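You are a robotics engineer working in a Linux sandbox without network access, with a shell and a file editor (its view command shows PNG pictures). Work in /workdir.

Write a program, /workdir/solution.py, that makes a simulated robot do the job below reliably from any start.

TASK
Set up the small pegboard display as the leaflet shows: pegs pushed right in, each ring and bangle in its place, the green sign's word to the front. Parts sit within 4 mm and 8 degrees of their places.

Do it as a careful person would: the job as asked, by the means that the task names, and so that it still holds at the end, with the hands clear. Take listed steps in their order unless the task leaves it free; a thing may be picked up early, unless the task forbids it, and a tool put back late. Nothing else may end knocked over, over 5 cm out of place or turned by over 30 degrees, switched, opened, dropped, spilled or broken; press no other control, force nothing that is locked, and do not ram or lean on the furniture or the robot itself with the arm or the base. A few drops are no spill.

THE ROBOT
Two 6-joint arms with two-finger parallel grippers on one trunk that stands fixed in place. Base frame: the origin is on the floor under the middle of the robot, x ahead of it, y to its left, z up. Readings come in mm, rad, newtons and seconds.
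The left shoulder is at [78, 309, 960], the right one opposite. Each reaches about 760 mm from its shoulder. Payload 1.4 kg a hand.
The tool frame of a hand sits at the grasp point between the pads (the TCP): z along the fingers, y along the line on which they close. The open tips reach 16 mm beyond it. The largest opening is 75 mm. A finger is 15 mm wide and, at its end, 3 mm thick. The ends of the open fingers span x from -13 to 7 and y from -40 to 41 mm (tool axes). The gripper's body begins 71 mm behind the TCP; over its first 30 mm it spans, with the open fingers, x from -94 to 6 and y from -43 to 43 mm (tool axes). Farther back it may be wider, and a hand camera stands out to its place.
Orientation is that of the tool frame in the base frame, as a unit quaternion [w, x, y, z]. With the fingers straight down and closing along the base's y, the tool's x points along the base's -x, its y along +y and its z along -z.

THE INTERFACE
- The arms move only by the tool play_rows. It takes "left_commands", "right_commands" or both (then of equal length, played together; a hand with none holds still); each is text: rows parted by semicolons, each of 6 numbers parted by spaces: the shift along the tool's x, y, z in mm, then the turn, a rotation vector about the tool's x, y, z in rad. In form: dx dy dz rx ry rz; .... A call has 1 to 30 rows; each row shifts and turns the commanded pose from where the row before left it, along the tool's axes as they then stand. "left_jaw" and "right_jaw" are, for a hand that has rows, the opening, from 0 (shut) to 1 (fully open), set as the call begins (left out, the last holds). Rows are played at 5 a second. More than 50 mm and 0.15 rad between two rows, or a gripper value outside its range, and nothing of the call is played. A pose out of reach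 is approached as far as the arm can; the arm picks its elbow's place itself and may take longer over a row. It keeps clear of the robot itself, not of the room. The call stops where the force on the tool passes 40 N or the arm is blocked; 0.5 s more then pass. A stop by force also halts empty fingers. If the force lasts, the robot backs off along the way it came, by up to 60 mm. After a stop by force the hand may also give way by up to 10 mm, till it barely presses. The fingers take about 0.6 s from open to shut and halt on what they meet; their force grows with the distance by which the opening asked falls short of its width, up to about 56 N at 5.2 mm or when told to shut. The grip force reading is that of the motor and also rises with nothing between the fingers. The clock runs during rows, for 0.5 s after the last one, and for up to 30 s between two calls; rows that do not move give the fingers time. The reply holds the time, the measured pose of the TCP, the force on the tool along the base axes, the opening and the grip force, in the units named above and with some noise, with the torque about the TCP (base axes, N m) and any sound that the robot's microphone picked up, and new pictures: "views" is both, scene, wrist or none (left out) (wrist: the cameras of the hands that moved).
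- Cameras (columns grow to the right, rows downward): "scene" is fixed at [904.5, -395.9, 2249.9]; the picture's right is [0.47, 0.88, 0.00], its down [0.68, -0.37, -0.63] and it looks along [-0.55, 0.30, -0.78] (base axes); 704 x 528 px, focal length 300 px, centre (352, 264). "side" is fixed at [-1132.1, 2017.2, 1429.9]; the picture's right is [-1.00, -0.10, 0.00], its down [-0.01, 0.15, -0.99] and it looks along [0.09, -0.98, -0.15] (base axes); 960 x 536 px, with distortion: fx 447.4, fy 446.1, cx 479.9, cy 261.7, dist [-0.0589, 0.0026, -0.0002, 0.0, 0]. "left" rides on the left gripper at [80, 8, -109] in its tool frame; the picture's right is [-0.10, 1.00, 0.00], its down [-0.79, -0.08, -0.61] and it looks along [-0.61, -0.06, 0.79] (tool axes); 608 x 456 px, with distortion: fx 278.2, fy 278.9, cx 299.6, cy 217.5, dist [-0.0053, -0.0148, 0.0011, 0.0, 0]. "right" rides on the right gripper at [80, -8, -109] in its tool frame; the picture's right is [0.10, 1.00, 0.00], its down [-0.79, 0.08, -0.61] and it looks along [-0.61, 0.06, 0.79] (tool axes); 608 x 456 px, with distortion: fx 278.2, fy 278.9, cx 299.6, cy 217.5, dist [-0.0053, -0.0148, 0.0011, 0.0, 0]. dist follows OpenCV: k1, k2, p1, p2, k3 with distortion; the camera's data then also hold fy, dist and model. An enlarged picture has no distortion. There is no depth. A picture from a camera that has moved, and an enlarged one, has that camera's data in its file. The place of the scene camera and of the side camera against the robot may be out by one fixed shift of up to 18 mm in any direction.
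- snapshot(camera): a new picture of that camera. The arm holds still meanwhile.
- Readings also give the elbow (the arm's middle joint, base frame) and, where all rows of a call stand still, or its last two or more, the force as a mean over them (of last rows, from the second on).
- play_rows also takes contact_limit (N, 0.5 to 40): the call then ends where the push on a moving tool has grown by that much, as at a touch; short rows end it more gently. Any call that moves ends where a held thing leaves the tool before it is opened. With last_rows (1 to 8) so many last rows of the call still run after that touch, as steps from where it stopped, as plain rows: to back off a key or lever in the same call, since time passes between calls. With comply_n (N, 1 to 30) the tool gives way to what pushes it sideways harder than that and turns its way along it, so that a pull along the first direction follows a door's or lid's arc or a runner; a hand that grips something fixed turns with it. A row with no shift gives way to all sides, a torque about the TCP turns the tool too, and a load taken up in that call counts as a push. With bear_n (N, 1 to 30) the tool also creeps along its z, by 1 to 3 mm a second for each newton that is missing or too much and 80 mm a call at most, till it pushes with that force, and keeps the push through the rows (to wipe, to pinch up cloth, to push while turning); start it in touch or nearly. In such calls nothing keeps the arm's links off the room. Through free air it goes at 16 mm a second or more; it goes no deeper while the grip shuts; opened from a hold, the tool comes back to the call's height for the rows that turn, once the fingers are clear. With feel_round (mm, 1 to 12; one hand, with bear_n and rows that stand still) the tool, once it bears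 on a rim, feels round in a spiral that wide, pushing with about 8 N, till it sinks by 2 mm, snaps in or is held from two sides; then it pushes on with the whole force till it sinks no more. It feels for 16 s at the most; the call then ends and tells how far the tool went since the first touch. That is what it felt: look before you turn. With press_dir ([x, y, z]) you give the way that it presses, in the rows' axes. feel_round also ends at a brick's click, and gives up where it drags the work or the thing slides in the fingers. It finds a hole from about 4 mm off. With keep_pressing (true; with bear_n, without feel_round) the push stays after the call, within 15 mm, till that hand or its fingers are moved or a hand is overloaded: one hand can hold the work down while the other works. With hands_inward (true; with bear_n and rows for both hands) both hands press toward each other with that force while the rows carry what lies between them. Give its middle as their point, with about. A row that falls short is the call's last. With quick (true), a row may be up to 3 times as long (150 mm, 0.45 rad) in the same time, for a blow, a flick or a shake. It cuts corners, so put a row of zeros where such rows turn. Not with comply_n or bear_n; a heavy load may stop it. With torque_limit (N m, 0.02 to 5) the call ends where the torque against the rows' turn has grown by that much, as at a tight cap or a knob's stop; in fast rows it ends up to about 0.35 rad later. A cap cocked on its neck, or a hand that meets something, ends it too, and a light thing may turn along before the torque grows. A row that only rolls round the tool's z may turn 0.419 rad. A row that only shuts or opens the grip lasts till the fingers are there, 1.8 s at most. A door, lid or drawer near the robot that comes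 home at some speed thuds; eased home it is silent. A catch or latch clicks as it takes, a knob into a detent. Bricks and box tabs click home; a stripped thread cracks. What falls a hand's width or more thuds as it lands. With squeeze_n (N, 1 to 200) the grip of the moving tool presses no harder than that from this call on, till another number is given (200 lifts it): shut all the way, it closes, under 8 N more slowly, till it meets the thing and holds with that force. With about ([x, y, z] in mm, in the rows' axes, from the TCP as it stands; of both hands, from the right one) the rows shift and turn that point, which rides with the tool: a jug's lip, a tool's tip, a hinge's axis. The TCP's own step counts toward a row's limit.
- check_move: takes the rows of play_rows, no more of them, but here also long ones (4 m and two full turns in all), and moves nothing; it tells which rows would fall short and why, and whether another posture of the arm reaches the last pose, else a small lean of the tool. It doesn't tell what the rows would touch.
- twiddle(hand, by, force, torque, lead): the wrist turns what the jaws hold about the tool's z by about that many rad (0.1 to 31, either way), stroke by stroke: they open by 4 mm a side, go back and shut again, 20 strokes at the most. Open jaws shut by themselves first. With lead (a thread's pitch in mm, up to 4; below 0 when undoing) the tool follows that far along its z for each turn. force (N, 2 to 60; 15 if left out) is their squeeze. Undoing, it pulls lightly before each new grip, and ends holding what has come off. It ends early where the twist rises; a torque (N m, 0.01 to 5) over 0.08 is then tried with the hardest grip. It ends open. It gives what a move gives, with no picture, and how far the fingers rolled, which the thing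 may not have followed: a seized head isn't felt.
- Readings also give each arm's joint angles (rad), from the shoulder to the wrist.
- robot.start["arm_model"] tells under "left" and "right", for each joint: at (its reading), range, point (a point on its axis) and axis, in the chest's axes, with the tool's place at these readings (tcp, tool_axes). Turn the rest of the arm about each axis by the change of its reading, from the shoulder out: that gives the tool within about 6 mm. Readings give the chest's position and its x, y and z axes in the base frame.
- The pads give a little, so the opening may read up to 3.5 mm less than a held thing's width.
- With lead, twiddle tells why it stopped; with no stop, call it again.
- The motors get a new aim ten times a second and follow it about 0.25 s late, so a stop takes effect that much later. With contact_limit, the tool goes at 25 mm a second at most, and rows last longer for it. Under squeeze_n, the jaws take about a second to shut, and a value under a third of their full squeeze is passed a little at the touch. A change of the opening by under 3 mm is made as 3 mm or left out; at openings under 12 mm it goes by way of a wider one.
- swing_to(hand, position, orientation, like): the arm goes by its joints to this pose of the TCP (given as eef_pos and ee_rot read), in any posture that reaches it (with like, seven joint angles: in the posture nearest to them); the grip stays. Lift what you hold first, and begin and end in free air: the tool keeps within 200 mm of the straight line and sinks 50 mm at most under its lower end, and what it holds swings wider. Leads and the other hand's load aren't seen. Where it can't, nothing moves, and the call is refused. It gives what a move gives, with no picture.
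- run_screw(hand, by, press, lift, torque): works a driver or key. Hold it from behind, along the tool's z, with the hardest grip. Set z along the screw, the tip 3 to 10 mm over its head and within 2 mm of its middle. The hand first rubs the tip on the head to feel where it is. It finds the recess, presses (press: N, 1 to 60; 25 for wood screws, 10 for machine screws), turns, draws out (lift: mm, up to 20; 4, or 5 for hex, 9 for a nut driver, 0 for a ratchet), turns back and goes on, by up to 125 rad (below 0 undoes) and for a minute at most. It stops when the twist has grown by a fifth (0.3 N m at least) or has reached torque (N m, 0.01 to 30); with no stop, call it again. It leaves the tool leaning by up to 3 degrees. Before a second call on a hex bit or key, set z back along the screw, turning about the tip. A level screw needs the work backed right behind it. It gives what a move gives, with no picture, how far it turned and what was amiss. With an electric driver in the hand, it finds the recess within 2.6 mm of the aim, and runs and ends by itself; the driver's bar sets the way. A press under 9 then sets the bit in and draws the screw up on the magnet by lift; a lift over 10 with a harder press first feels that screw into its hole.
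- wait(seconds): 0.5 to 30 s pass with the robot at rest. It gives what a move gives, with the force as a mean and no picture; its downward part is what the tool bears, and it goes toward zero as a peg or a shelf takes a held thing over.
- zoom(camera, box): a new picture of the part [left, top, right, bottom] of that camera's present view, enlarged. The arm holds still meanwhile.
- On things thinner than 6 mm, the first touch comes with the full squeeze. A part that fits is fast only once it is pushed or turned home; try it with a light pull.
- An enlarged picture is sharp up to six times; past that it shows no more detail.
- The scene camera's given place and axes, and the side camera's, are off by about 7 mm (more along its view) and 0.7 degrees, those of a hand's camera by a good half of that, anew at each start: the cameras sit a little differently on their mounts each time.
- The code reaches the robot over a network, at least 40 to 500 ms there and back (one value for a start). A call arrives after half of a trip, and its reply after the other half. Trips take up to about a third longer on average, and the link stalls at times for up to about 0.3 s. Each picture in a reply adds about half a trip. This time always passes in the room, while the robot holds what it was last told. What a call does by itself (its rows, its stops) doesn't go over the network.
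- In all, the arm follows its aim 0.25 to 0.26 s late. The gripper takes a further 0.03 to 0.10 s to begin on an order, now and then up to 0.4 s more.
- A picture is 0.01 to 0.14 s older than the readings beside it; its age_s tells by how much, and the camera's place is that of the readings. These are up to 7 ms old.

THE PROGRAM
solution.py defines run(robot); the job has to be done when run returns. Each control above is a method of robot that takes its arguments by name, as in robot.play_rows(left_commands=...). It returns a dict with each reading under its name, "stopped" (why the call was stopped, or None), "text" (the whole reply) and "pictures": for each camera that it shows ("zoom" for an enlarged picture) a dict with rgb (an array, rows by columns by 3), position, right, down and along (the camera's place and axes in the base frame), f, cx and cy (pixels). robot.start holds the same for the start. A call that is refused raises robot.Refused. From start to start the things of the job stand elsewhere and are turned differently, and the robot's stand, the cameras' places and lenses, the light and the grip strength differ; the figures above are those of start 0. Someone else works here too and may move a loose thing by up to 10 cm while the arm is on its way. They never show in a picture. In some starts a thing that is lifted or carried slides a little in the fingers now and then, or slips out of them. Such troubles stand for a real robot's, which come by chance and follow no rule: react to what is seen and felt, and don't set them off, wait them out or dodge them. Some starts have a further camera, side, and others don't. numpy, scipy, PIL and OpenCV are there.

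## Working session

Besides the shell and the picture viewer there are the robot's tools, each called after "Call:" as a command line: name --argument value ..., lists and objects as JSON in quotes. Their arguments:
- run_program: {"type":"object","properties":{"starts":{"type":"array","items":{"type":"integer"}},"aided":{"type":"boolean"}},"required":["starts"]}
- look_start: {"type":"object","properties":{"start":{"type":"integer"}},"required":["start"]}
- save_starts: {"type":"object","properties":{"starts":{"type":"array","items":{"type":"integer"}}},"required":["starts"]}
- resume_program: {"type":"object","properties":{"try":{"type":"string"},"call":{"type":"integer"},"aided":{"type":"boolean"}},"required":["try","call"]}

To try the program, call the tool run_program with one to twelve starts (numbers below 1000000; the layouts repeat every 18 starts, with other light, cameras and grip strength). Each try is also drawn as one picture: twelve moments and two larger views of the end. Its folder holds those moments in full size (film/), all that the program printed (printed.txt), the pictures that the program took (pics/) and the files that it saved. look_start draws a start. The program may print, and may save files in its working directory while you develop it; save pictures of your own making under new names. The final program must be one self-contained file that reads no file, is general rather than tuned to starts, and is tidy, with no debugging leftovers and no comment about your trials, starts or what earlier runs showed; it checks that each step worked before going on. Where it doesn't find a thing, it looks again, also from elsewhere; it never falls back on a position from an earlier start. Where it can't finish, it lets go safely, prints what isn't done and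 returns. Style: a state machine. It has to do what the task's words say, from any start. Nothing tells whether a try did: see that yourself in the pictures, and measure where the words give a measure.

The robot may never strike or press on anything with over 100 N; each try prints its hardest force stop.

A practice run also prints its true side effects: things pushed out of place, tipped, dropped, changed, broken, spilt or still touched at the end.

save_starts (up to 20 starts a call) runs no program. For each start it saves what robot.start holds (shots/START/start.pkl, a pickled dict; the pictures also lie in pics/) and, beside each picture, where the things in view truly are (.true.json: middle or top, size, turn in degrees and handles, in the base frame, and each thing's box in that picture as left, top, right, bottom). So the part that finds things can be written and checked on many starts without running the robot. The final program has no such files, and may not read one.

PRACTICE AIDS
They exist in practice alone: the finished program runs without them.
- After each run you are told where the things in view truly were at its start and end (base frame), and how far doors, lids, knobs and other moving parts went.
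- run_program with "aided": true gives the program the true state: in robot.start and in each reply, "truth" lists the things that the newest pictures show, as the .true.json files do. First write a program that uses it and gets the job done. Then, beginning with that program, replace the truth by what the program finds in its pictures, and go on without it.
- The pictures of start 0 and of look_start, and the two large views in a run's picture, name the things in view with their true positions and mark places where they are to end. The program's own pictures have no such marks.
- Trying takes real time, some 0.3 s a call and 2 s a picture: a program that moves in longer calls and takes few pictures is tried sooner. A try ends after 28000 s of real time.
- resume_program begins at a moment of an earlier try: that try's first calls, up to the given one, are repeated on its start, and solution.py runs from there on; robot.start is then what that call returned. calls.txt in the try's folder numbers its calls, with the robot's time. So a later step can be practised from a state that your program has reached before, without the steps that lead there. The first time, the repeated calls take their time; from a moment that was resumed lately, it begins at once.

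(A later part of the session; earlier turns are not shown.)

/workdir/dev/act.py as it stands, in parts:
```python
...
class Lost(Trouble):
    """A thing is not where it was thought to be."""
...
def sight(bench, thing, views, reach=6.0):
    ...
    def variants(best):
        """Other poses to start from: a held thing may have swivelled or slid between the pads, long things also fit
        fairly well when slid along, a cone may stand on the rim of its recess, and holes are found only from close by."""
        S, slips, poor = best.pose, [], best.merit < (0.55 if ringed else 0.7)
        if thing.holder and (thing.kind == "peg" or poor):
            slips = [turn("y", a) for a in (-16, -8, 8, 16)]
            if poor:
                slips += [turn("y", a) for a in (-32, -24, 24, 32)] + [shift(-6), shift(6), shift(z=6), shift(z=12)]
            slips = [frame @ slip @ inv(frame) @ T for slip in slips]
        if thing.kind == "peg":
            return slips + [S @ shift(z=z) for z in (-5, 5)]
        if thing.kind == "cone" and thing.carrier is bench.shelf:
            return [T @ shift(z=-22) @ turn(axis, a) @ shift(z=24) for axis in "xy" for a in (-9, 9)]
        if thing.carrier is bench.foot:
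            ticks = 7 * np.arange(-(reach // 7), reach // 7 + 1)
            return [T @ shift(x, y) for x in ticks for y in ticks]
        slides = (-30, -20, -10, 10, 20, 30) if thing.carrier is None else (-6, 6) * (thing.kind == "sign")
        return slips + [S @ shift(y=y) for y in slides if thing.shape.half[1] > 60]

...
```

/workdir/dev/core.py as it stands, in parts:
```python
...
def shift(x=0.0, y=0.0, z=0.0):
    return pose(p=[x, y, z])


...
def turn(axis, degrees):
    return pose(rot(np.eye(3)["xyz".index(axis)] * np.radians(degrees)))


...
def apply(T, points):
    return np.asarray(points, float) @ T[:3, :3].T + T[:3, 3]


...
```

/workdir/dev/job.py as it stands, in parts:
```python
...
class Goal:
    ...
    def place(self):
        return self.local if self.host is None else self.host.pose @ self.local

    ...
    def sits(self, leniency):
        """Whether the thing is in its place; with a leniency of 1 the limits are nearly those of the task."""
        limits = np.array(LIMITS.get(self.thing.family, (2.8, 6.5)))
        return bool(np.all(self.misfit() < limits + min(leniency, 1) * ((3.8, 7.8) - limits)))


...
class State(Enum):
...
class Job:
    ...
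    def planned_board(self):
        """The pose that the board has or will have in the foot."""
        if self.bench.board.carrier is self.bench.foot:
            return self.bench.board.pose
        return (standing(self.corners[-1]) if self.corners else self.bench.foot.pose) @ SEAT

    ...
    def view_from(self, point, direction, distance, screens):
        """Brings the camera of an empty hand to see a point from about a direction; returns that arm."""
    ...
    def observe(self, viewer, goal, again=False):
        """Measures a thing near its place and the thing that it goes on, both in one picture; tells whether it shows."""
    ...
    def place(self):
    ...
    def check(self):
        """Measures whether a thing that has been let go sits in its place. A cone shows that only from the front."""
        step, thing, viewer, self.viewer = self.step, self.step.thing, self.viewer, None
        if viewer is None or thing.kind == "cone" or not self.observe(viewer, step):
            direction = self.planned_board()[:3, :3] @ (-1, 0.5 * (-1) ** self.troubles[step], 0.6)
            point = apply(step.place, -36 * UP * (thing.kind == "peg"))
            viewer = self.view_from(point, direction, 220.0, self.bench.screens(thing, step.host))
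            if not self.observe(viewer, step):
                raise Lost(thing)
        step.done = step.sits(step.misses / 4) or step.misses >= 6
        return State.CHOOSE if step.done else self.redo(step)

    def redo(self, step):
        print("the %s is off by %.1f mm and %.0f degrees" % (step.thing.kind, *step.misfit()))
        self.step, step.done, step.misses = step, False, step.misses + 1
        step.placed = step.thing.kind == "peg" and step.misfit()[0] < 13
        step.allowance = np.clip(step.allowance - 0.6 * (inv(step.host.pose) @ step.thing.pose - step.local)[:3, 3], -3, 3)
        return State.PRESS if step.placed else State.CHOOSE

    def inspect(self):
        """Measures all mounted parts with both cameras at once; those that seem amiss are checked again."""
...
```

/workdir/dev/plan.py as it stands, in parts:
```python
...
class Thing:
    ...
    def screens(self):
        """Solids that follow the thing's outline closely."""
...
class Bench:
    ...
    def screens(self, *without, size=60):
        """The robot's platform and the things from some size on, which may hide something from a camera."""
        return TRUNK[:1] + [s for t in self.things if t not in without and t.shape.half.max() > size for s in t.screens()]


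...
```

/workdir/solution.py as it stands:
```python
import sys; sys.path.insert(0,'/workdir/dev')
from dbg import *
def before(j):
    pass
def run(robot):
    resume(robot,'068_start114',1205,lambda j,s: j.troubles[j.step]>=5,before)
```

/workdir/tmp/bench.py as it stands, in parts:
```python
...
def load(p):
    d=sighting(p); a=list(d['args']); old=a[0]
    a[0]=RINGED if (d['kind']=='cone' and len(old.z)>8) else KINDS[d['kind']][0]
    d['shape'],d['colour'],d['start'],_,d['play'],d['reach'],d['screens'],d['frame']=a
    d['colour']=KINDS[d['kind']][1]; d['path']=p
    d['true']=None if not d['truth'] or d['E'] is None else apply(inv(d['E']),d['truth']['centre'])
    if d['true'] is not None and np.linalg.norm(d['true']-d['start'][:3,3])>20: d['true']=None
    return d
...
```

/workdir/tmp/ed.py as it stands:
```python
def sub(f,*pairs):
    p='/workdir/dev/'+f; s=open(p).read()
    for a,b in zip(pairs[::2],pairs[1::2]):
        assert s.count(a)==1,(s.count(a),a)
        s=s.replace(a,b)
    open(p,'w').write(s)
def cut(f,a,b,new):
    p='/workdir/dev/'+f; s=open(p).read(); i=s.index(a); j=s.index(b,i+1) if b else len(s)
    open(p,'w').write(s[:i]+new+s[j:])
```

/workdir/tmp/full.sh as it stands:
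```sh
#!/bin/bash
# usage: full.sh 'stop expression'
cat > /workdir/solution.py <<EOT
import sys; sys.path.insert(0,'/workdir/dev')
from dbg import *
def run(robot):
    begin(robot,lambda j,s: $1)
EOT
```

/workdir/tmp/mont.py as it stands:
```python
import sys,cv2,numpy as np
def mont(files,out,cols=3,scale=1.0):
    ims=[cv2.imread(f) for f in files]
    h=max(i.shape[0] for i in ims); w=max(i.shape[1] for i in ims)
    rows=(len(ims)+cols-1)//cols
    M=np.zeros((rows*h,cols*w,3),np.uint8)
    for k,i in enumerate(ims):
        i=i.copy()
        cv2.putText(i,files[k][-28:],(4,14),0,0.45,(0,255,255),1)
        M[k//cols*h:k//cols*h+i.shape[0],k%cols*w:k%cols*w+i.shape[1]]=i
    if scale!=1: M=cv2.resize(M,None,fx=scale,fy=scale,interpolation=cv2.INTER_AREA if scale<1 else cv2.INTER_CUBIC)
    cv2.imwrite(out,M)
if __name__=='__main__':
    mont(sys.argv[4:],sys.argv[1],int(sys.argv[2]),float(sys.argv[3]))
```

```bash
cd /workdir; cat dev/see.py
```

```text
from cal import *
#BEGIN


# ---------------------------------------------------------------- shapes of the parts

def circle(centre, u, v, radius, n):
    """Points and tangents of a circle in the plane of the unit vectors u and v."""
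    a = (np.arange(n) + 0.5)[:, None] * 2 * np.pi / n
    return centre + radius * (np.cos(a) * u + np.sin(a) * v), np.cos(a) * v - np.sin(a) * u


class Block:
    """A box about its middle, less some boxes (middle, half size) and bores (middle, axis, radius, half length)."""

    def __init__(self, size, cuts=(), bores=(), spacing=4.0):
        self.half, self.bores = np.array(size) / 2, bores
        self.cuts = [(np.array(c, float), np.array(h, float)) for c, h in cuts]
        points, tangents = [], []
        for middle, half in [(np.zeros(3), self.half)] + self.cuts:
            low, high = np.maximum(middle - half, -self.half), np.minimum(middle + half, self.half)
            for k, (along, u, v) in enumerate(np.roll(np.eye(3), -k, 0) for k in range(3)):
                n = max(3, int((high - low)[k] / spacing))
                line = (low[k] + (high - low)[k] * (np.arange(n) + 0.5) / n)[:, None] * along
                for corner in (a * u + b * v for a in (low, high) for b in (low, high)):
                    around = sum(self.inside(line + corner + 0.2 * (a * u + b * v)) * 1 for a in (-1, 1) for b in (-1, 1))
                    points.append((line + corner)[around % 2 == 1])
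                    tangents.append(np.tile(along, (len(points[-1]), 1)))
        for middle, axis, radius, length in bores:
            along, u, v = np.roll(np.eye(3), -axis, 0)
            for end in (-1, 1):
                if abs(middle[axis] + end * length) >= self.half[axis]:
                    centre = np.array(middle) * (1 - along) + end * along * self.half
                    for found, part in zip((points, tangents), circle(centre, u, v, radius, 12 + int(radius))):
                        found.append(part)
        self.points, self.tangents = np.vstack(points), np.vstack(tangents)

    def inside(self, p):
        solid = np.all(np.abs(p) < self.half, -1)
        for middle, half in self.cuts:
            solid &= np.any(np.abs(p - middle) > half, -1)
        candidates = p[solid]
        kept = np.ones(len(candidates), bool)
        for middle, axis, radius, length in self.bores:
            d = (candidates - middle) ** 2
            kept &= (d[:, axis] > length ** 2) | (d.sum(1) - d[:, axis] > radius ** 2)
        solid[solid] = kept
        return solid

    def edges(self, eye):
        return self.points, self.tangents, np.ones(len(self.points), bool)


class Turned:
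    """A body turned about z, from its outline of (radius, z) with z rising; it may have a bore."""

    def __init__(self, outline, bore=0.0, creases=()):
        self.r, self.z = np.array(outline, float).T
        self.bore, self.half = bore, np.array([self.r.max(), self.r.max(), self.z.max()])
        rims = list(outline) + ([(bore, self.z[0]), (bore, self.z[-1])] if bore else [])
        circles = [circle([0, 0, z], np.eye(3)[0], np.eye(3)[1], r, min(int(4 + 4 * r), 28 + int(r))) for r, z in rims]
        self.points, self.tangents = (np.vstack(part) for part in zip(*circles))
        self.sharp = np.concatenate([[k in creases or k >= len(outline)] * len(c[0]) for k, c in enumerate(circles)])

    def inside(self, p):
        r = np.hypot(p[..., 0], p[..., 1])
        return (r < np.interp(p[..., 2], self.z, self.r, 0, 0)) & (r > self.bore)

    def edges(self, eye):
        z = np.arange(self.z[0] + 0.4, self.z[-1], 1.5)
        r = np.interp(z, self.z, self.r)
        slope = (np.interp(z + 0.05, self.z, self.r) - r) / 0.05
        c = (r - slope * (z - eye[2])) / max(np.hypot(eye[0], eye[1]), 1e-6)
        z, r, slope, c = (np.tile(v[np.abs(c) < 1], 2) for v in (z, r, slope, c))
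        a = np.arctan2(eye[1], eye[0]) + np.arccos(c) * np.repeat([-1, 1], len(c) // 2)
        points = np.c_[r * np.cos(a), r * np.sin(a), z]
        tangents = unit(np.c_[slope * np.cos(a), slope * np.sin(a), np.ones(len(a))])
        return np.vstack([self.points, points]), np.vstack([self.tangents, tangents]), np.r_[self.sharp, z > 1e9]


HOLES = {(row, column): np.array([0.0, 90.0 - 45 * column, 82.5 - 45 * row]) for row in range(4) for column in range(5)}
FOOT = Block((125, 300, 34), [((8.25, 0, 17), (9.4, 130.7, 28))], spacing=5.0)
BOARD = Block((18, 260, 235), bores=[(h, 0, 5.0, 10) for h in HOLES.values()], spacing=4.0)
SHELF = Block((50, 140, 17), [((0, y, -8.5), (30, 7.7, 7)) for y in (-45, 45)],
              [((0, y, 8.5), 2, 15.8, 4) for y in (-36, 36)], 3.0)
SIGN = Block((31.5, 140, 44.6), [((0, 0, -22.3), (9.8, 80, 14))], spacing=3.0)
PEG = Turned([(6.3, -39), (9, -36), (9, -32), (7, -30.2), (7, 21.3), (4.9, 21.5), (4.9, 37.4), (3.6, 38.8)], 0, (0, 1, 2))
CONE = Turned([(12.5, -24), (13.9, -22.6), (13.9, -13.5), (4.35, 22), (1.2, 24)], 0, (0,))
RING = Turned([(10.6, -4.5), (11.4, -2.2), (11.4, 2.2), (10.6, 4.5)], 9.0, (3, 0))
RINGED = Turned([(12.5, -24), (13.9, -22.6), (13.9, -13.5), (8.8, 5.4), (10.6, 5.5), (11.4, 7.8), (11.4, 12.2), (10.6, 14.5),
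                 (9, 14.55), (6.35, 14.6), (4.35, 22), (1.2, 24)], 0, (0, 4, 7, 8))
BANGLE = Turned([(34.45, -8), (36.15, -4.3), (37.25, -1.2), (37.25, 1.2), (36.15, 4.3), (34.45, 8)], 31.65, (0, 5))


# ---------------------------------------------------------------- fitting a shape to pictures

def tint(rgb):
    """Brightness, redness and blueness, as logarithms."""
    r, g, b = np.moveaxis(np.log(np.asarray(rgb, np.float32) + 8), -1, 0)
    return np.stack([(r + g + b) / 3, r - g, b - g], -1)


# Hue and its tolerance in degrees, least and greatest saturation, against the grey of the mat.
COLOURS = {"foot": (-58, 14, 0.36, 0.8), "board": (-60, 22, 0.09, 0.27), "peg": (-51, 9, 0.36, 0.85),
           "pine": (-63, 12, 0.25, 0.7), "shelf": (-39, 12, 0.2, 0.55), "cone": (146, 18, 0.22, 2.0),
           "gold": (-62, 14, 0.15, 0.8), "orange": (-61, 12, 0.55, 3.0), "pink": (22, 16, 0.25, 3.0),
           "purple": (58, 16, 0.3, 3.0), "teal": (-175, 16, 0.3, 3.0), "green": (-148, 18, 0.15, 2.0)}


def likeness(tints, colour):
    """How well tints match a colour, from 0 to 1; None stands for any colour."""
    if colour is None:
        return np.ones(tints.shape[:-1])
    hue, tolerance, least, most = COLOURS[colour]
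    off = wrap(np.arctan2(tints[..., 2], tints[..., 1]) - np.radians(hue)) / np.radians(tolerance)
    saturation = np.maximum(np.hypot(tints[..., 1], tints[..., 2]), 1e-3)
    return 1 / (1 + off ** 4) / (1 + (least / saturation) ** 8) / (1 + (saturation / most) ** 8)


def balance(views):
    """Takes each camera's grey from the mat."""
    grid = ground(220, 700, -350, 250, 6, TABLE)
    for arm in {v.arm for v in views}:
        tints = np.vstack([tint(v.sample(v.rgb, grid))[v.sample(v.open, grid) > 250] for v in views if v.arm is arm])
        bins, counts = np.unique((tints[:, 1:] / 0.04).round(), axis=0, return_counts=True)
        arm.grey = np.median(tints[np.abs(tints[:, 1:] - 0.04 * bins[counts.argmax()]).max(1) < 0.06], 0)


def hidden(eye, points, boxes):
    return np.any([box.hides(eye, points) for box in boxes] + [np.zeros(len(points), bool)], 0)


def outline(shape, T, view, boxes):
    """Visible edge points of a shape: places, pixels, normals in the picture, and whether they bound the shape."""
    eye = apply(inv(T), view.eye)
    points, tangents, sharp = shape.edges(eye)
    world = apply(T, points)
    pixels = view.project(world)
    keep = np.all((pixels > 3) & (pixels < view.size - 4), 1) & ~hidden(view.eye, world, boxes)
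    keep[keep] = view.open[tuple(pixels[keep].astype(int).T[::-1])] > 0
    back = unit(eye - points)
    keep &= np.linalg.norm(np.cross(back, tangents), axis=1) > 0.25
    points, tangents, sharp, back = points[keep], tangents[keep], sharp[keep], back[keep]
    across = unit(np.cross(back, tangents))
    steps = np.geomspace(0.4, 2 * shape.half.max(), 16)[:, None, None]
    front = np.array([shape.inside(points + s * 0.2 * across + steps * back).any(0) for s in (-1, 1)])
    behind = np.array([shape.inside(points + s * 0.2 * across - np.r_[0 * steps[:1], steps] * back).any(0) for s in (-1, 1)])
    body = front | behind
    bound = body[0] != body[1]
    keep = bound | (sharp & ~front.all(0) & body[0])
    across *= np.where(body[1] & bound, -1, 1)[:, None]
    points, across, tangents = points[keep], across[keep], tangents[keep]
    pixels = view.project(apply(T, points))
    along = unit(view.project(apply(T, points + 0.1 * tangents)) - pixels)
    normals = along[:, ::-1] * [1, -1]
    normals *= np.sign((normals * (view.project(apply(T, points + 0.1 * across)) - pixels)).sum(1))[:, None]
    return points, pixels, normals, bound[keep]


def edge_candidates(view, colour, pixels, normals, bound, reach):
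    """The edges on each normal within the reach: offsets (px), strengths, and how well they suit the colour."""
    step = max(0.7, reach / 28)
    s = np.arange(-int(reach / step) - 4, int(reach / step) + 5) * step
    image = view.blurred(step * 0.7)
    lines = 0
    for side in (-1.2 * step, 0, 1.2 * step):
        at = ((pixels + side * normals[:, ::-1] * [1, -1])[:, None] + s[:, None] * normals[:, None]).astype(np.float32)
        lines = lines + cv2.remap(image, at[..., 0], at[..., 1], cv2.INTER_LINEAR, borderMode=cv2.BORDER_REPLICATE) / 3
    change = np.linalg.norm(lines[:, 2:] - lines[:, :-2], axis=-1)
    tints = tint(lines) - view.arm.grey
    like = likeness(tints, colour)
    if colour == "board":
        # In strong light the board looks white.
        like = np.maximum(like, 0.7 * (((tints[..., 0] > 0.33) & (np.abs(tints[..., 1:]).max(-1) < 0.1)) | (lines.min(-1) > 215)))
    peak, before, after = change[:, 3:-3], change[:, 2:-4], change[:, 4:-2]
    offsets = s[4:-4] + step * 0.5 * (before - after) / np.minimum(before + after - 2 * peak, -1e-6) * (peak >= before) * (peak > after)
    inner, outer = np.maximum(like[:, :-8], like[:, 2:-6]), like[:, 8:]
    if colour == "cone":
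        # The glossy cone mirrors the room along its outline and shows its own colour only farther in.
        deep = (0.6 * pixels + 0.4 * pixels.mean(0))[None].astype(np.float32)
        deep = tint(cv2.remap(image, deep[..., 0], deep[..., 1], cv2.INTER_LINEAR)) - view.arm.grey
        inner = np.maximum(inner, 0.8 * np.percentile(likeness(deep, colour), 75))
    belongs = np.where(bound[:, None], 0.3 * inner + 0.7 * np.clip(inner - outer, 0, 1), 0.6 * np.maximum(inner, outer))
    contrast = peak / (lines[:, 4:-4].mean(-1) + 40)
    return offsets, contrast ** 2 / (contrast ** 2 + 0.07 ** 2) * (peak >= before) * (peak > after), belongs + 0.03


class Fit:
    """A fitted pose, how many points of its outline were in view, and the shares of them that the pictures bear out:
    by an edge of the thing's colour (support), and by any edge at all."""

    def __init__(self, T, seen, support, edges):
        self.pose, self.seen, self.support, self.edges = T, seen, support, edges
        self.merit = 0.4 * support + 0.6 * edges


def fit(shape, colour, start, views, freedom, reach=6.0, boxes=(), frame=None, blind=False):
    """Moves a shape from its starting pose until its edges lie on those of the pictures; a blind fit takes any edge.

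    freedom: standard deviations (mm, degrees) of the pose along and about the axes of the frame.
    A seventh unknown lets the whole outline swell or shrink, as bright parts of a picture spill over dark ones."""
    frame = start if frame is None else frame
    prior = np.diag(1 / np.r_[freedom[:3], np.radians(freedom[3:]), 0.4] ** 2)
    axes, T, total = frame[:3, :3], start, np.zeros(6)
    for search in (reach, reach / 2, min(reach / 4, 1.5), 0.0):
        pivot = apply(T @ inv(start), frame[:3, 3])
        rows, candidates = [], []
        for view in views:
            points, pixels, normals, bound = outline(shape, T, view, boxes)
            if len(points) < 5:
                continue
            world = apply(T, points)
            slope = np.stack([((view.project(world + 0.1 * a) - pixels) * normals).sum(1) / 0.1 for a in np.eye(3)], 1)
            scale = np.median(np.linalg.norm(slope, axis=1))
            grain = max(0.8, 0.14 * scale)
            wide = max(search * scale, 4 * grain)
            offsets, edge, belongs = edge_candidates(view, colour, pixels, normals, bound, wide)
            plain, suited = edge * np.where(bound, 0.33, 0.6)[:, None], edge * belongs
            best = np.argsort(-(plain if blind else suited + 0.01 * edge), 1)[:, :5]
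            rows.append(np.c_[slope @ axes, np.cross(world - pivot, slope) @ axes, bound] / grain)
            candidates.append([np.take_along_axis(values, best, 1) for values in (offsets / grain, plain, suited)]
                              + [np.full((len(points), 1), wide / grain)])
        if not rows:
            return Fit(start, 0, 0.0, 0.0)
        J = np.vstack(rows)
        offsets, plain, suited, wide = (np.vstack(part) for part in zip(*candidates))
        step = np.zeros(7)
        for narrow in np.geomspace(0.5, 0.18, 10):
            sigma = np.maximum(wide * narrow, 0.9)
            weight = (plain if blind else suited) * np.exp(-0.5 * ((offsets - (J @ step)[:, None]) / sigma) ** 2)
            share = weight / (weight.sum(1, keepdims=True) + 0.12)
            w = share.sum(1) / sigma[:, 0] ** 2 / 4
            aim = (share * offsets).sum(1) / (share.sum(1) + 1e-9)
            step = np.linalg.solve(J.T @ (J * w[:, None]) + prior, J.T @ (w * aim) - prior @ np.r_[total, 0])
        total += step[:6]
        T = pose(rot(axes @ step[3:6]), pivot + axes @ step[:3]) @ pose(p=-pivot) @ T
    near = np.abs(offsets - (J @ step)[:, None]) < 2
    return Fit(T, len(J), *(float(np.mean((strength * near).max(1) > 0.2)) for strength in (suited, plain)))


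def careful_fit(shape, colour, start, views, freedom, reach, boxes, frame, variants):
    """A fit that, unless it is beyond doubt, is weighed against blind ones and against those from varied poses."""
    def fitted(T, search, blind=False):
        return fit(shape, colour, T, views, freedom, search, boxes, T @ inv(start) @ frame, blind)

    def worth(f):
        moves = np.linalg.norm(f.pose[:3, 3] - start[:3, 3])
        return f.merit + 0.03 * (f is first) - 0.03 * min(moves / reach, 2) - (f.seen < 0.6 * first.seen)

    first = fitted(start, reach)
    if first.merit > 0.93 or not first.seen:
        return first
    rivals = [first, fitted(start, 2.0, True), fitted(first.pose, 1.0, True), fitted(start, reach, True)]
    best = max(rivals, key=worth)
    if best.merit < 0.93:
        rivals += [fitted(T, 4.0, first.support < 0.6) for T in variants(best)]
    return max(rivals, key=worth)
```

```bash
cd /workdir; grep -n "cone" runs/068_start116/log.txt | sed -n 1,200p | awk -F'[][]' '$2>=870 && $2<=1100' | cut -c1-170 | head -50; python tmp/mont.py tmp/m.png 3 0.8 runs/068_start116/s0880.jpg runs/068_start116/s0921.jpg runs/068_start116/s0965.jpg
```

```text
404:[877] CHECK cone 1585s
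407:[880]   sight cone   sup 0.93/0.93 n 161 d [ 0.   1.2 -0.7] [-0.5  4.7 -0. ] err [ 2.6  1.9 -0. ]
409:[880] CHOOSE cone 1590s
410:[880] PICK cone 1590s
411:[884]   sight cone   sup 0.95/0.95 n 110 d [-1.7 -0.9  0.4] [-0.4 -1.5 -0. ] err [1.  1.  0.3]
412:[887]   sight cone   sup 0.83/0.83 n 122 d [ 0.2 -0.8  0.6] [-0.4 -0.2  0. ] err [1.2 0.1 0.9]
416:[893] CARRY cone 1606s
417:[895]   sight cone held  sup 0.74/0.74 n 77 d [ 1.1  0.6 -0.1] [1.6 2.9 1.2] err [0.8 0.2 2.2]
418:[895] PLACE cone 1608s
421:[898]   sight cone held  sup 0.92/0.92 n 76 d [-0.2 -0.2  0.3] [0.3 0.  0.3] err [1.5 1.6 1.4]
424:[901]   sight cone held  sup 0.92/0.92 n 74 d [-0.2  0.3 -0.2] [-0.7 -1.  -0.6] err [1.2 0.8 1.7]
428:[918] CHECK cone 1639s
431:[921]   sight cone   sup 0.83/0.83 n 172 d [-0.   0.6  0.5] [ 0.1  6.4 -0.4] err [1.7 0.2 0.9]
433:[921] CHOOSE cone 1645s
434:[921] PICK cone 1645s
435:[925]   sight cone   sup 0.92/0.92 n 125 d [-1.2 -0.6  0.2] [-1.4 -1.   0. ] err [ 0.4 -0.4  1.1]
436:[928]   sight cone   sup 0.84/0.84 n 127 d [ 0.3 -0.1  0.3] [0.2 0.1 0. ] err [ 0.7 -0.5  1.4]
440:[934] CARRY cone 1660s
441:[936]   sight cone held  sup 0.81/0.81 n 89 d [0.8 0.1 0.8] [-0.7  3.1 -0.6] err [ 0.9 -0.2  1.9]
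442:[936] PLACE cone 1662s
445:[939]   sight cone held  sup 0.88/0.88 n 89 d [ 0.  -0.2  0.6] [0.7 1.8 0.6] err [0.8 0.  1.8]
448:[942]   sight cone held  sup 0.90/0.90 n 89 d [-0.1  0.2 -0.5] [-0.7 -1.8 -0.6] err [0.8 0.4 1.4]
452:[962] CHECK cone 1694s
455:[965]   sight cone   sup 0.88/0.88 n 163 d [ 1.3  0.4 -0.3] [-0.4  5.4 -0. ] err [ 2.8  1.2 -0.1]
457:[965] CHOOSE cone 1700s
467:[986]   sight cone   sup 0.96/0.96 n 77 d [-0.2  0.7 -0.4] [0.1 0.1 0. ] err [-0.9  1.4  1.3]
469:[989]   sight cone   sup 1.00/1.00 n 69 d [ 0.1 -0.4 -0.2] [ 0.3 -0.2 -0. ] err [-0.7  1.   1.1]
472:[993]   sight cone   sup 1.00/1.00 n 68 d [ 0.8 -0.8  0.4] [ 0.2 -0.1  0. ] err [0.1 0.2 1.5]
479:[1045]   sight cone   sup 0.80/0.79 n 156 d [ 0.9 -4.6 -0.4] [-0.2  0.4  0.4] err [0.  1.7 1.1]
483:[1045] PICK cone 1779s
484:[1050]   sight cone   sup 0.84/0.84 n 129 d [-0.4  0.6 -0.1] [ 0.2 -0.3 -0.3] err [-0.3  2.3  1. ]
485:[1053]   sight cone   sup 0.90/0.90 n 131 d [ 0.1 -0.4  0.4] [-0.7  0.5  0.3] err [-0.2  1.9  1.4]
489:[1058] CARRY cone 1794s
490:[1060]   sight cone held  sup 0.82/0.82 n 91 d [ 0.5  0.9 -0.7] [ 1.3 -0.2  0.8] err [0.5 2.3 2.4]
491:[1060] PLACE cone 1796s
494:[1063]   sight cone held  sup 0.95/0.95 n 66 d [-0.6 -0.2  0.8] [0.1 0.5 0.1] err [1.5 0.5 1.6]
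497:[1066]   sight cone held  sup 0.94/0.94 n 65 d [-0.3 -0.1  0.3] [-0.1  0.3 -0.1] err [1.1 0.1 1.7]
501:[1093] CHECK cone 1834s
504:[1096]   sight cone   sup 0.80/0.80 n 162 d [ 1.8 -0.   0.1] [0.6 3.4 0. ] err [1.1 1.4 0.5]
506:[1096] CHOOSE cone 1840s
```

View /workdir/tmp/m.png

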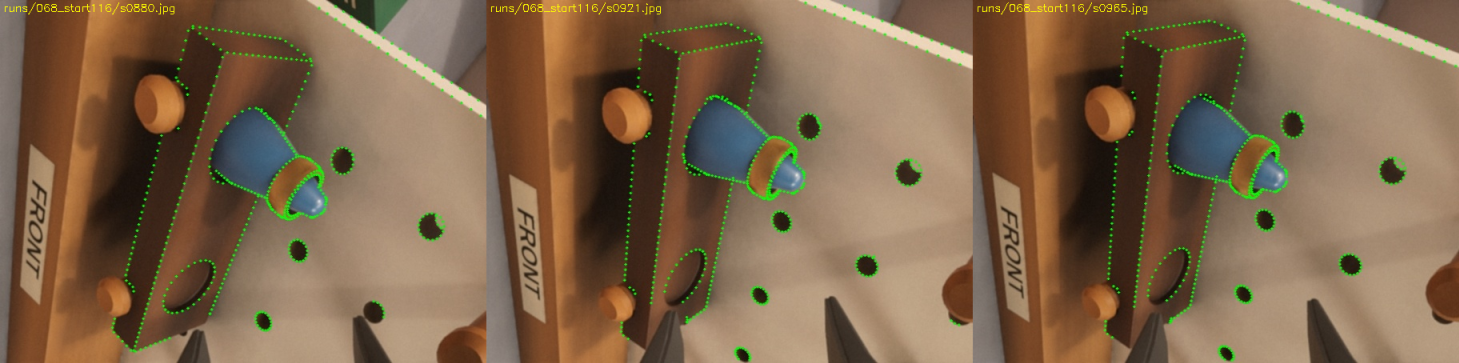

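```bash
cd /workdir/tmp; cat tru.py; cat > c6.py <<'EOT'
from lg import *
import sys
np.set_printoptions(precision=1,suppress=True,linewidth=200)
for run,calls in (('068_start116',(880,921,965,1096)),('064_start71',(845,1100)),('064_start78',(852,969)),('068_start115',(1366,)),('058_start43',(773,861)),('058_start38',(692,)),('060_start45',(703,824)),('060_start50',(972,)),('060_start44',(1149,))):
    log=pickle.load(open('/workdir/runs/%s/log.pkl'%run,'rb'))
    for c in calls:
        e=[e for e in log if e['n']==c][0]
        tr=e['r'].get('truth') or []
        sh=[t for t in tr if t['name']=='ring shelf']; cs=[t for t in tr if t['name']=='ring cone' and t.get('centre',[0,0,0])[2]>800]
        if sh and cs: print(run,c,[ (np.array(k['centre'])-sh[0]['centre']).round(1).tolist() for k in cs],[k.get('size') for k in cs],{k:v for k,v in cs[0].items() if k not in('name','centre','size','box')})
        else: print(run,c,'-',len(tr))
EOT
python c6.py
```

```text
"true offsets of all mounted things in the board's frame"
import sys,pickle; sys.path.insert(0,'/workdir/dev')
from job import *
np.set_printoptions(precision=1,suppress=True,linewidth=200)
def places():
    d={'display peg':[peg_place(h) for h in PEG_HOLES],'ring shelf':[SHELF_PLACE],'ring cone':[SHELF_PLACE@r for r in RECESSES],
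       'wide band ring':[SHELF_PLACE@r@RING_PLACE for r in RECESSES],'resin bangle':[bangle_place(c) for c in BANGLE_HOLES],'header sign':[SIGN_PLACE]}
    return {k:np.array([T[:3,3] for T in v]) for k,v in d.items()}
def offsets(truth):
    f=[t for t in truth if t['name']=='display foot']; b=[t for t in truth if t['name']=='small pegboard']
    if not f or not b: return []
    B=pose(p=b[0]['centre'])@turn('z',(f[0]['yaw']+180)%180-90)
    out=[]
    for t in truth:
        if t['name'] in places() and 'centre' in t:
            p=apply(inv(B),t['centre']); d=p-places()[t['name']]; k=np.linalg.norm(d,axis=1).argmin()
            if np.linalg.norm(d[k])<15: out.append((t['name'],k,d[k]))
    return out
if __name__=='__main__':
    for e in pickle.load(open('/workdir/runs/%s/log.pkl'%sys.argv[1],'rb')):
        if e['r'].get('truth') and int(sys.argv[3])<=e['n']<=int(sys.argv[4]):
            o=[x for x in offsets(e['r']['truth']) if sys.argv[2] in x[0]]
            if o: print(e['n'],*['%d%s'%(k,d) for _,k,d in o])
068_start116 880 [[-22.0, 30.0, 29.0]] [[28.0, 28.0, 48.0]] {'yaw': 88.0, 'tilt': 3, 'foot_top_z': [821.0, 871.0]}
068_start116 921 [[-21.0, 30.0, 29.0]] [[28.0, 28.0, 48.0]] {'yaw': 92.0, 'tilt': 3, 'foot_top_z': [821.0, 871.0]}
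068_start116 965 [[-22.0, 29.0, 29.0]] [[28.0, 28.0, 48.0]] {'yaw': 93.0, 'tilt': 3, 'foot_top_z': [821.0, 871.0]}
068_start116 1096 [[-21.0, 29.0, 29.0], [21.0, -31.0, 29.0]] [[28.0, 28.0, 48.0], [28.0, 28.0, 48.0]] {'yaw': 93.0, 'tilt': 3, 'foot_top_z': [821.0, 871.0]}
064_start71 845 [[-21.0, 29.0, 28.0]] [[28.0, 28.0, 48.0]] {'yaw': 78.0, 'tilt': 3, 'foot_top_z': [821.0, 871.0]}
064_start71 1100 [[-21.0, 29.0, 29.0], [19.0, -31.0, 29.0]] [[28.0, 28.0, 48.0], [28.0, 28.0, 48.0]] {'yaw': 78.0, 'tilt': 3, 'foot_top_z': [821.0, 871.0]}
064_start78 852 [[-11.0, 36.0, 28.0]] [[28.0, 28.0, 48.0]] {'yaw': -91.0, 'tilt': 3, 'foot_top_z': [821.0, 871.0]}
064_start78 969 [[-11.0, 35.0, 29.0], [10.0, -34.0, 29.0]] [[28.0, 28.0, 48.0], [28.0, 28.0, 48.0]] {'yaw': -91.0, 'tilt': 3, 'foot_top_z': [821.0, 871.0]}
068_start115 1366 [[11.0, -33.0, 29.0], [-14.0, 34.0, 29.0]] [[28.0, 28.0, 48.0], [28.0, 28.0, 48.0]] {'yaw': -85.0, 'tilt': 4, 'foot_top_z': [820.0, 871.0]}
058_start43 773 [[-6.0, 35.0, 28.0]] [[28.0, 28.0, 48.0]] {'yaw': -169.0, 'tilt': 3, 'foot_top_z': [821.0, 871.0]}
058_start43 861 [[-6.0, 35.0, 28.0], [6.0, -34.0, 28.0]] [[28.0, 28.0, 48.0], [28.0, 28.0, 48.0]] {'yaw': -168.0, 'tilt': 3, 'foot_top_z': [821.0, 871.0]}
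058_start38 692 [[-11.0, 34.0, 28.0]] [[28.0, 28.0, 48.0]] {'yaw': -61.0, 'tilt': 3, 'foot_top_z': [821.0, 871.0]}
060_start45 703 [[-10.0, 35.0, 28.0]] [[28.0, 28.0, 48.0]] {'yaw': 166.0, 'tilt': 3, 'foot_top_z': [821.0, 871.0]}
060_start45 824 [[-10.0, 35.0, 28.0], [6.0, -36.0, 28.0]] [[28.0, 28.0, 48.0], [28.0, 28.0, 48.0]] {'yaw': 167.0, 'tilt': 3, 'foot_top_z': [821.0, 871.0]}
060_start50 972 [[-11.0, 33.0, 29.0], [9.0, -35.0, 30.0]] [[28.0, 28.0, 48.0], [28.0, 28.0, 48.0]] {'yaw': -32.0, 'tilt': 3, 'foot_top_z': [821.0, 871.0]}
060_start44 1149 [[-11.0, 33.0, 29.0], [9.0, -36.0, 29.0]] [[28.0, 28.0, 48.0], [28.0, 28.0, 48.0]] {'yaw': 39.0, 'tilt': 3, 'foot_top_z': [821.0, 871.0]}
```

```bash
cd /workdir/tmp; cat > e1.py <<'EOT'
from ed import *
sub('act.py','''        S, slips, poor = best.pose, [], best.merit < (0.55 if ringed else 0.7)
''','''        S, slips, poor = best.pose, [], best.merit < (0.55 if ringed else 0.88 if thing.kind == "shelf" else 0.7)
''','''                slips += [turn("y", a) for a in (-32, -24, 24, 32)] + [shift(-6), shift(6), shift(z=6), shift(z=12)]
''','''                slips += [turn("y", a) for a in (-32, -24, 24, 32)] + [shift(-6), shift(6), shift(z=6), shift(z=12)]
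                slips += [turn("x", a) for a in (-4, 4) if thing.kind == "peg"]
''')
sub('job.py','''        """Measures whether a thing that has been let go sits in its place. A cone shows that only from the front."""
        step, thing, viewer, self.viewer = self.step, self.step.thing, self.viewer, None
        if viewer is None or thing.kind == "cone" or not self.observe(viewer, step):
            direction = self.planned_board()[:3, :3] @ (-1, 0.5 * (-1) ** self.troubles[step], 0.6)
            point = apply(step.place, -36 * UP * (thing.kind == "peg"))
            viewer = self.view_from(point, direction, 220.0, self.bench.screens(thing, step.host))
            if not self.observe(viewer, step):
                raise Lost(thing)
        step.done = step.sits(step.misses / 4) or step.misses >= 6
        return State.CHOOSE if step.done else self.redo(step)
''','''        """Measures whether a thing that has been let go sits in its place.

        A cone shows that only from the front, and a lean toward the camera only in a second look from aside."""
        step, thing, viewer, self.viewer = self.step, self.step.thing, self.viewer, None
        side = (-1) ** self.troubles[step]
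        if viewer is None or thing.kind == "cone" or not self.observe(viewer, step):
            if not self.observe(self.facing(step, 0.5 * side), step):
                raise Lost(thing)
        if thing.kind == "cone" and not step.sits(step.misses / 4):
            self.observe(self.facing(step, -1.2 * side), step)
        step.done = step.sits(step.misses / 4) or step.misses >= 6
        return State.CHOOSE if step.done else self.redo(step)

    def facing(self, step, slant):
        """Brings a camera in front of the place of a step; returns its arm."""
        point = apply(step.place, -36 * UP * (step.thing.kind == "peg"))
        direction = self.planned_board()[:3, :3] @ (-1, slant, 0.6)
        return self.view_from(point, direction, 220.0, self.bench.screens(step.thing, step.host))
''')
EOT
python e1.py; export OMP_NUM_THREADS=1 OPENBLAS_NUM_THREADS=1; (timeout 500 python dry.py 3 2>&1 | tail -3) & (timeout 500 python dry.py 10 2>&1 | tail -3); wait
```

```text
L3 (PREPARE 19s) | ~cone:r12 rest[566, -180] slide[597.0, 155.0, 28.0] | board:l3 
   TROUBLE PLACE board: the board has not gone into the slot @['place', 'sink_board'] | peg:l3 > | peg:l2 > | peg:l2 > | peg:l2 > | peg:l3 > | peg:l3 > | shelf:l6 > | ~cone:r6 rest[342, 170] | ring:r4 q1.2 | cone:l2 q1.4 | ~cone:r7 rest[342, 170] | ring:r4 q1.2 | cone:l1 q1.3 | orange:r7 | teal:r7 | pink:r1 | purple:r0 | sign:l24 q0.9 [521, 205] 104s
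L10 | ~ring:r3 rest[384, 44] | ~cone:r6 rest[426, 100] | ~cone:r15 rest[370, 2] | ~orange:r2 rest[384, -152] | ~teal:r7 rest[384, -348] | ~pink:r9 rest[664, -334] | ~purple:r8 rest[538, -68] | ~purple:l3 rest[622, 380] | ~ring:r6 rest[594, -348] slide[663.0, -90.0, -156.0] slide[664.0, -90.0, -74.0] slide[542.0, -196.0, -44.0] | board:l11 > 
   TROUBLE PLACE board: the board has not gone into the slot @['place', 'sink_board'] | peg:l5 > | peg:l5 > | peg:l4 > | peg:l4 > | peg:r3 > | peg:r3 > | shelf:l6 > | ~cone:l7 rest[538, 2] | ring:r4 q1.0 | cone:r1 q1.0 | ring:r3 q1.7 | cone:r2 q1.3 | orange:r7 | teal:r8 | pink:r8 | purple:l8 rest[398, 86] | purple:r3 | sign:l3 rest[552, 156] | sign:l2 rest[426, 156] | sign:r8 q1.3 [742, 273] 144s
```

```bash
cd /workdir; bash tmp/full.sh 'j.troubles[j.step]>=5'; cat solution.py; df -h /workdir | tail -1; du -sh runs
```

```text
import sys; sys.path.insert(0,'/workdir/dev')
from dbg import *
def run(robot):
    begin(robot,lambda j,s: j.troubles[j.step]>=5)
/dev/vda        252G   12G   70G  15% /
9.9G	runs
```

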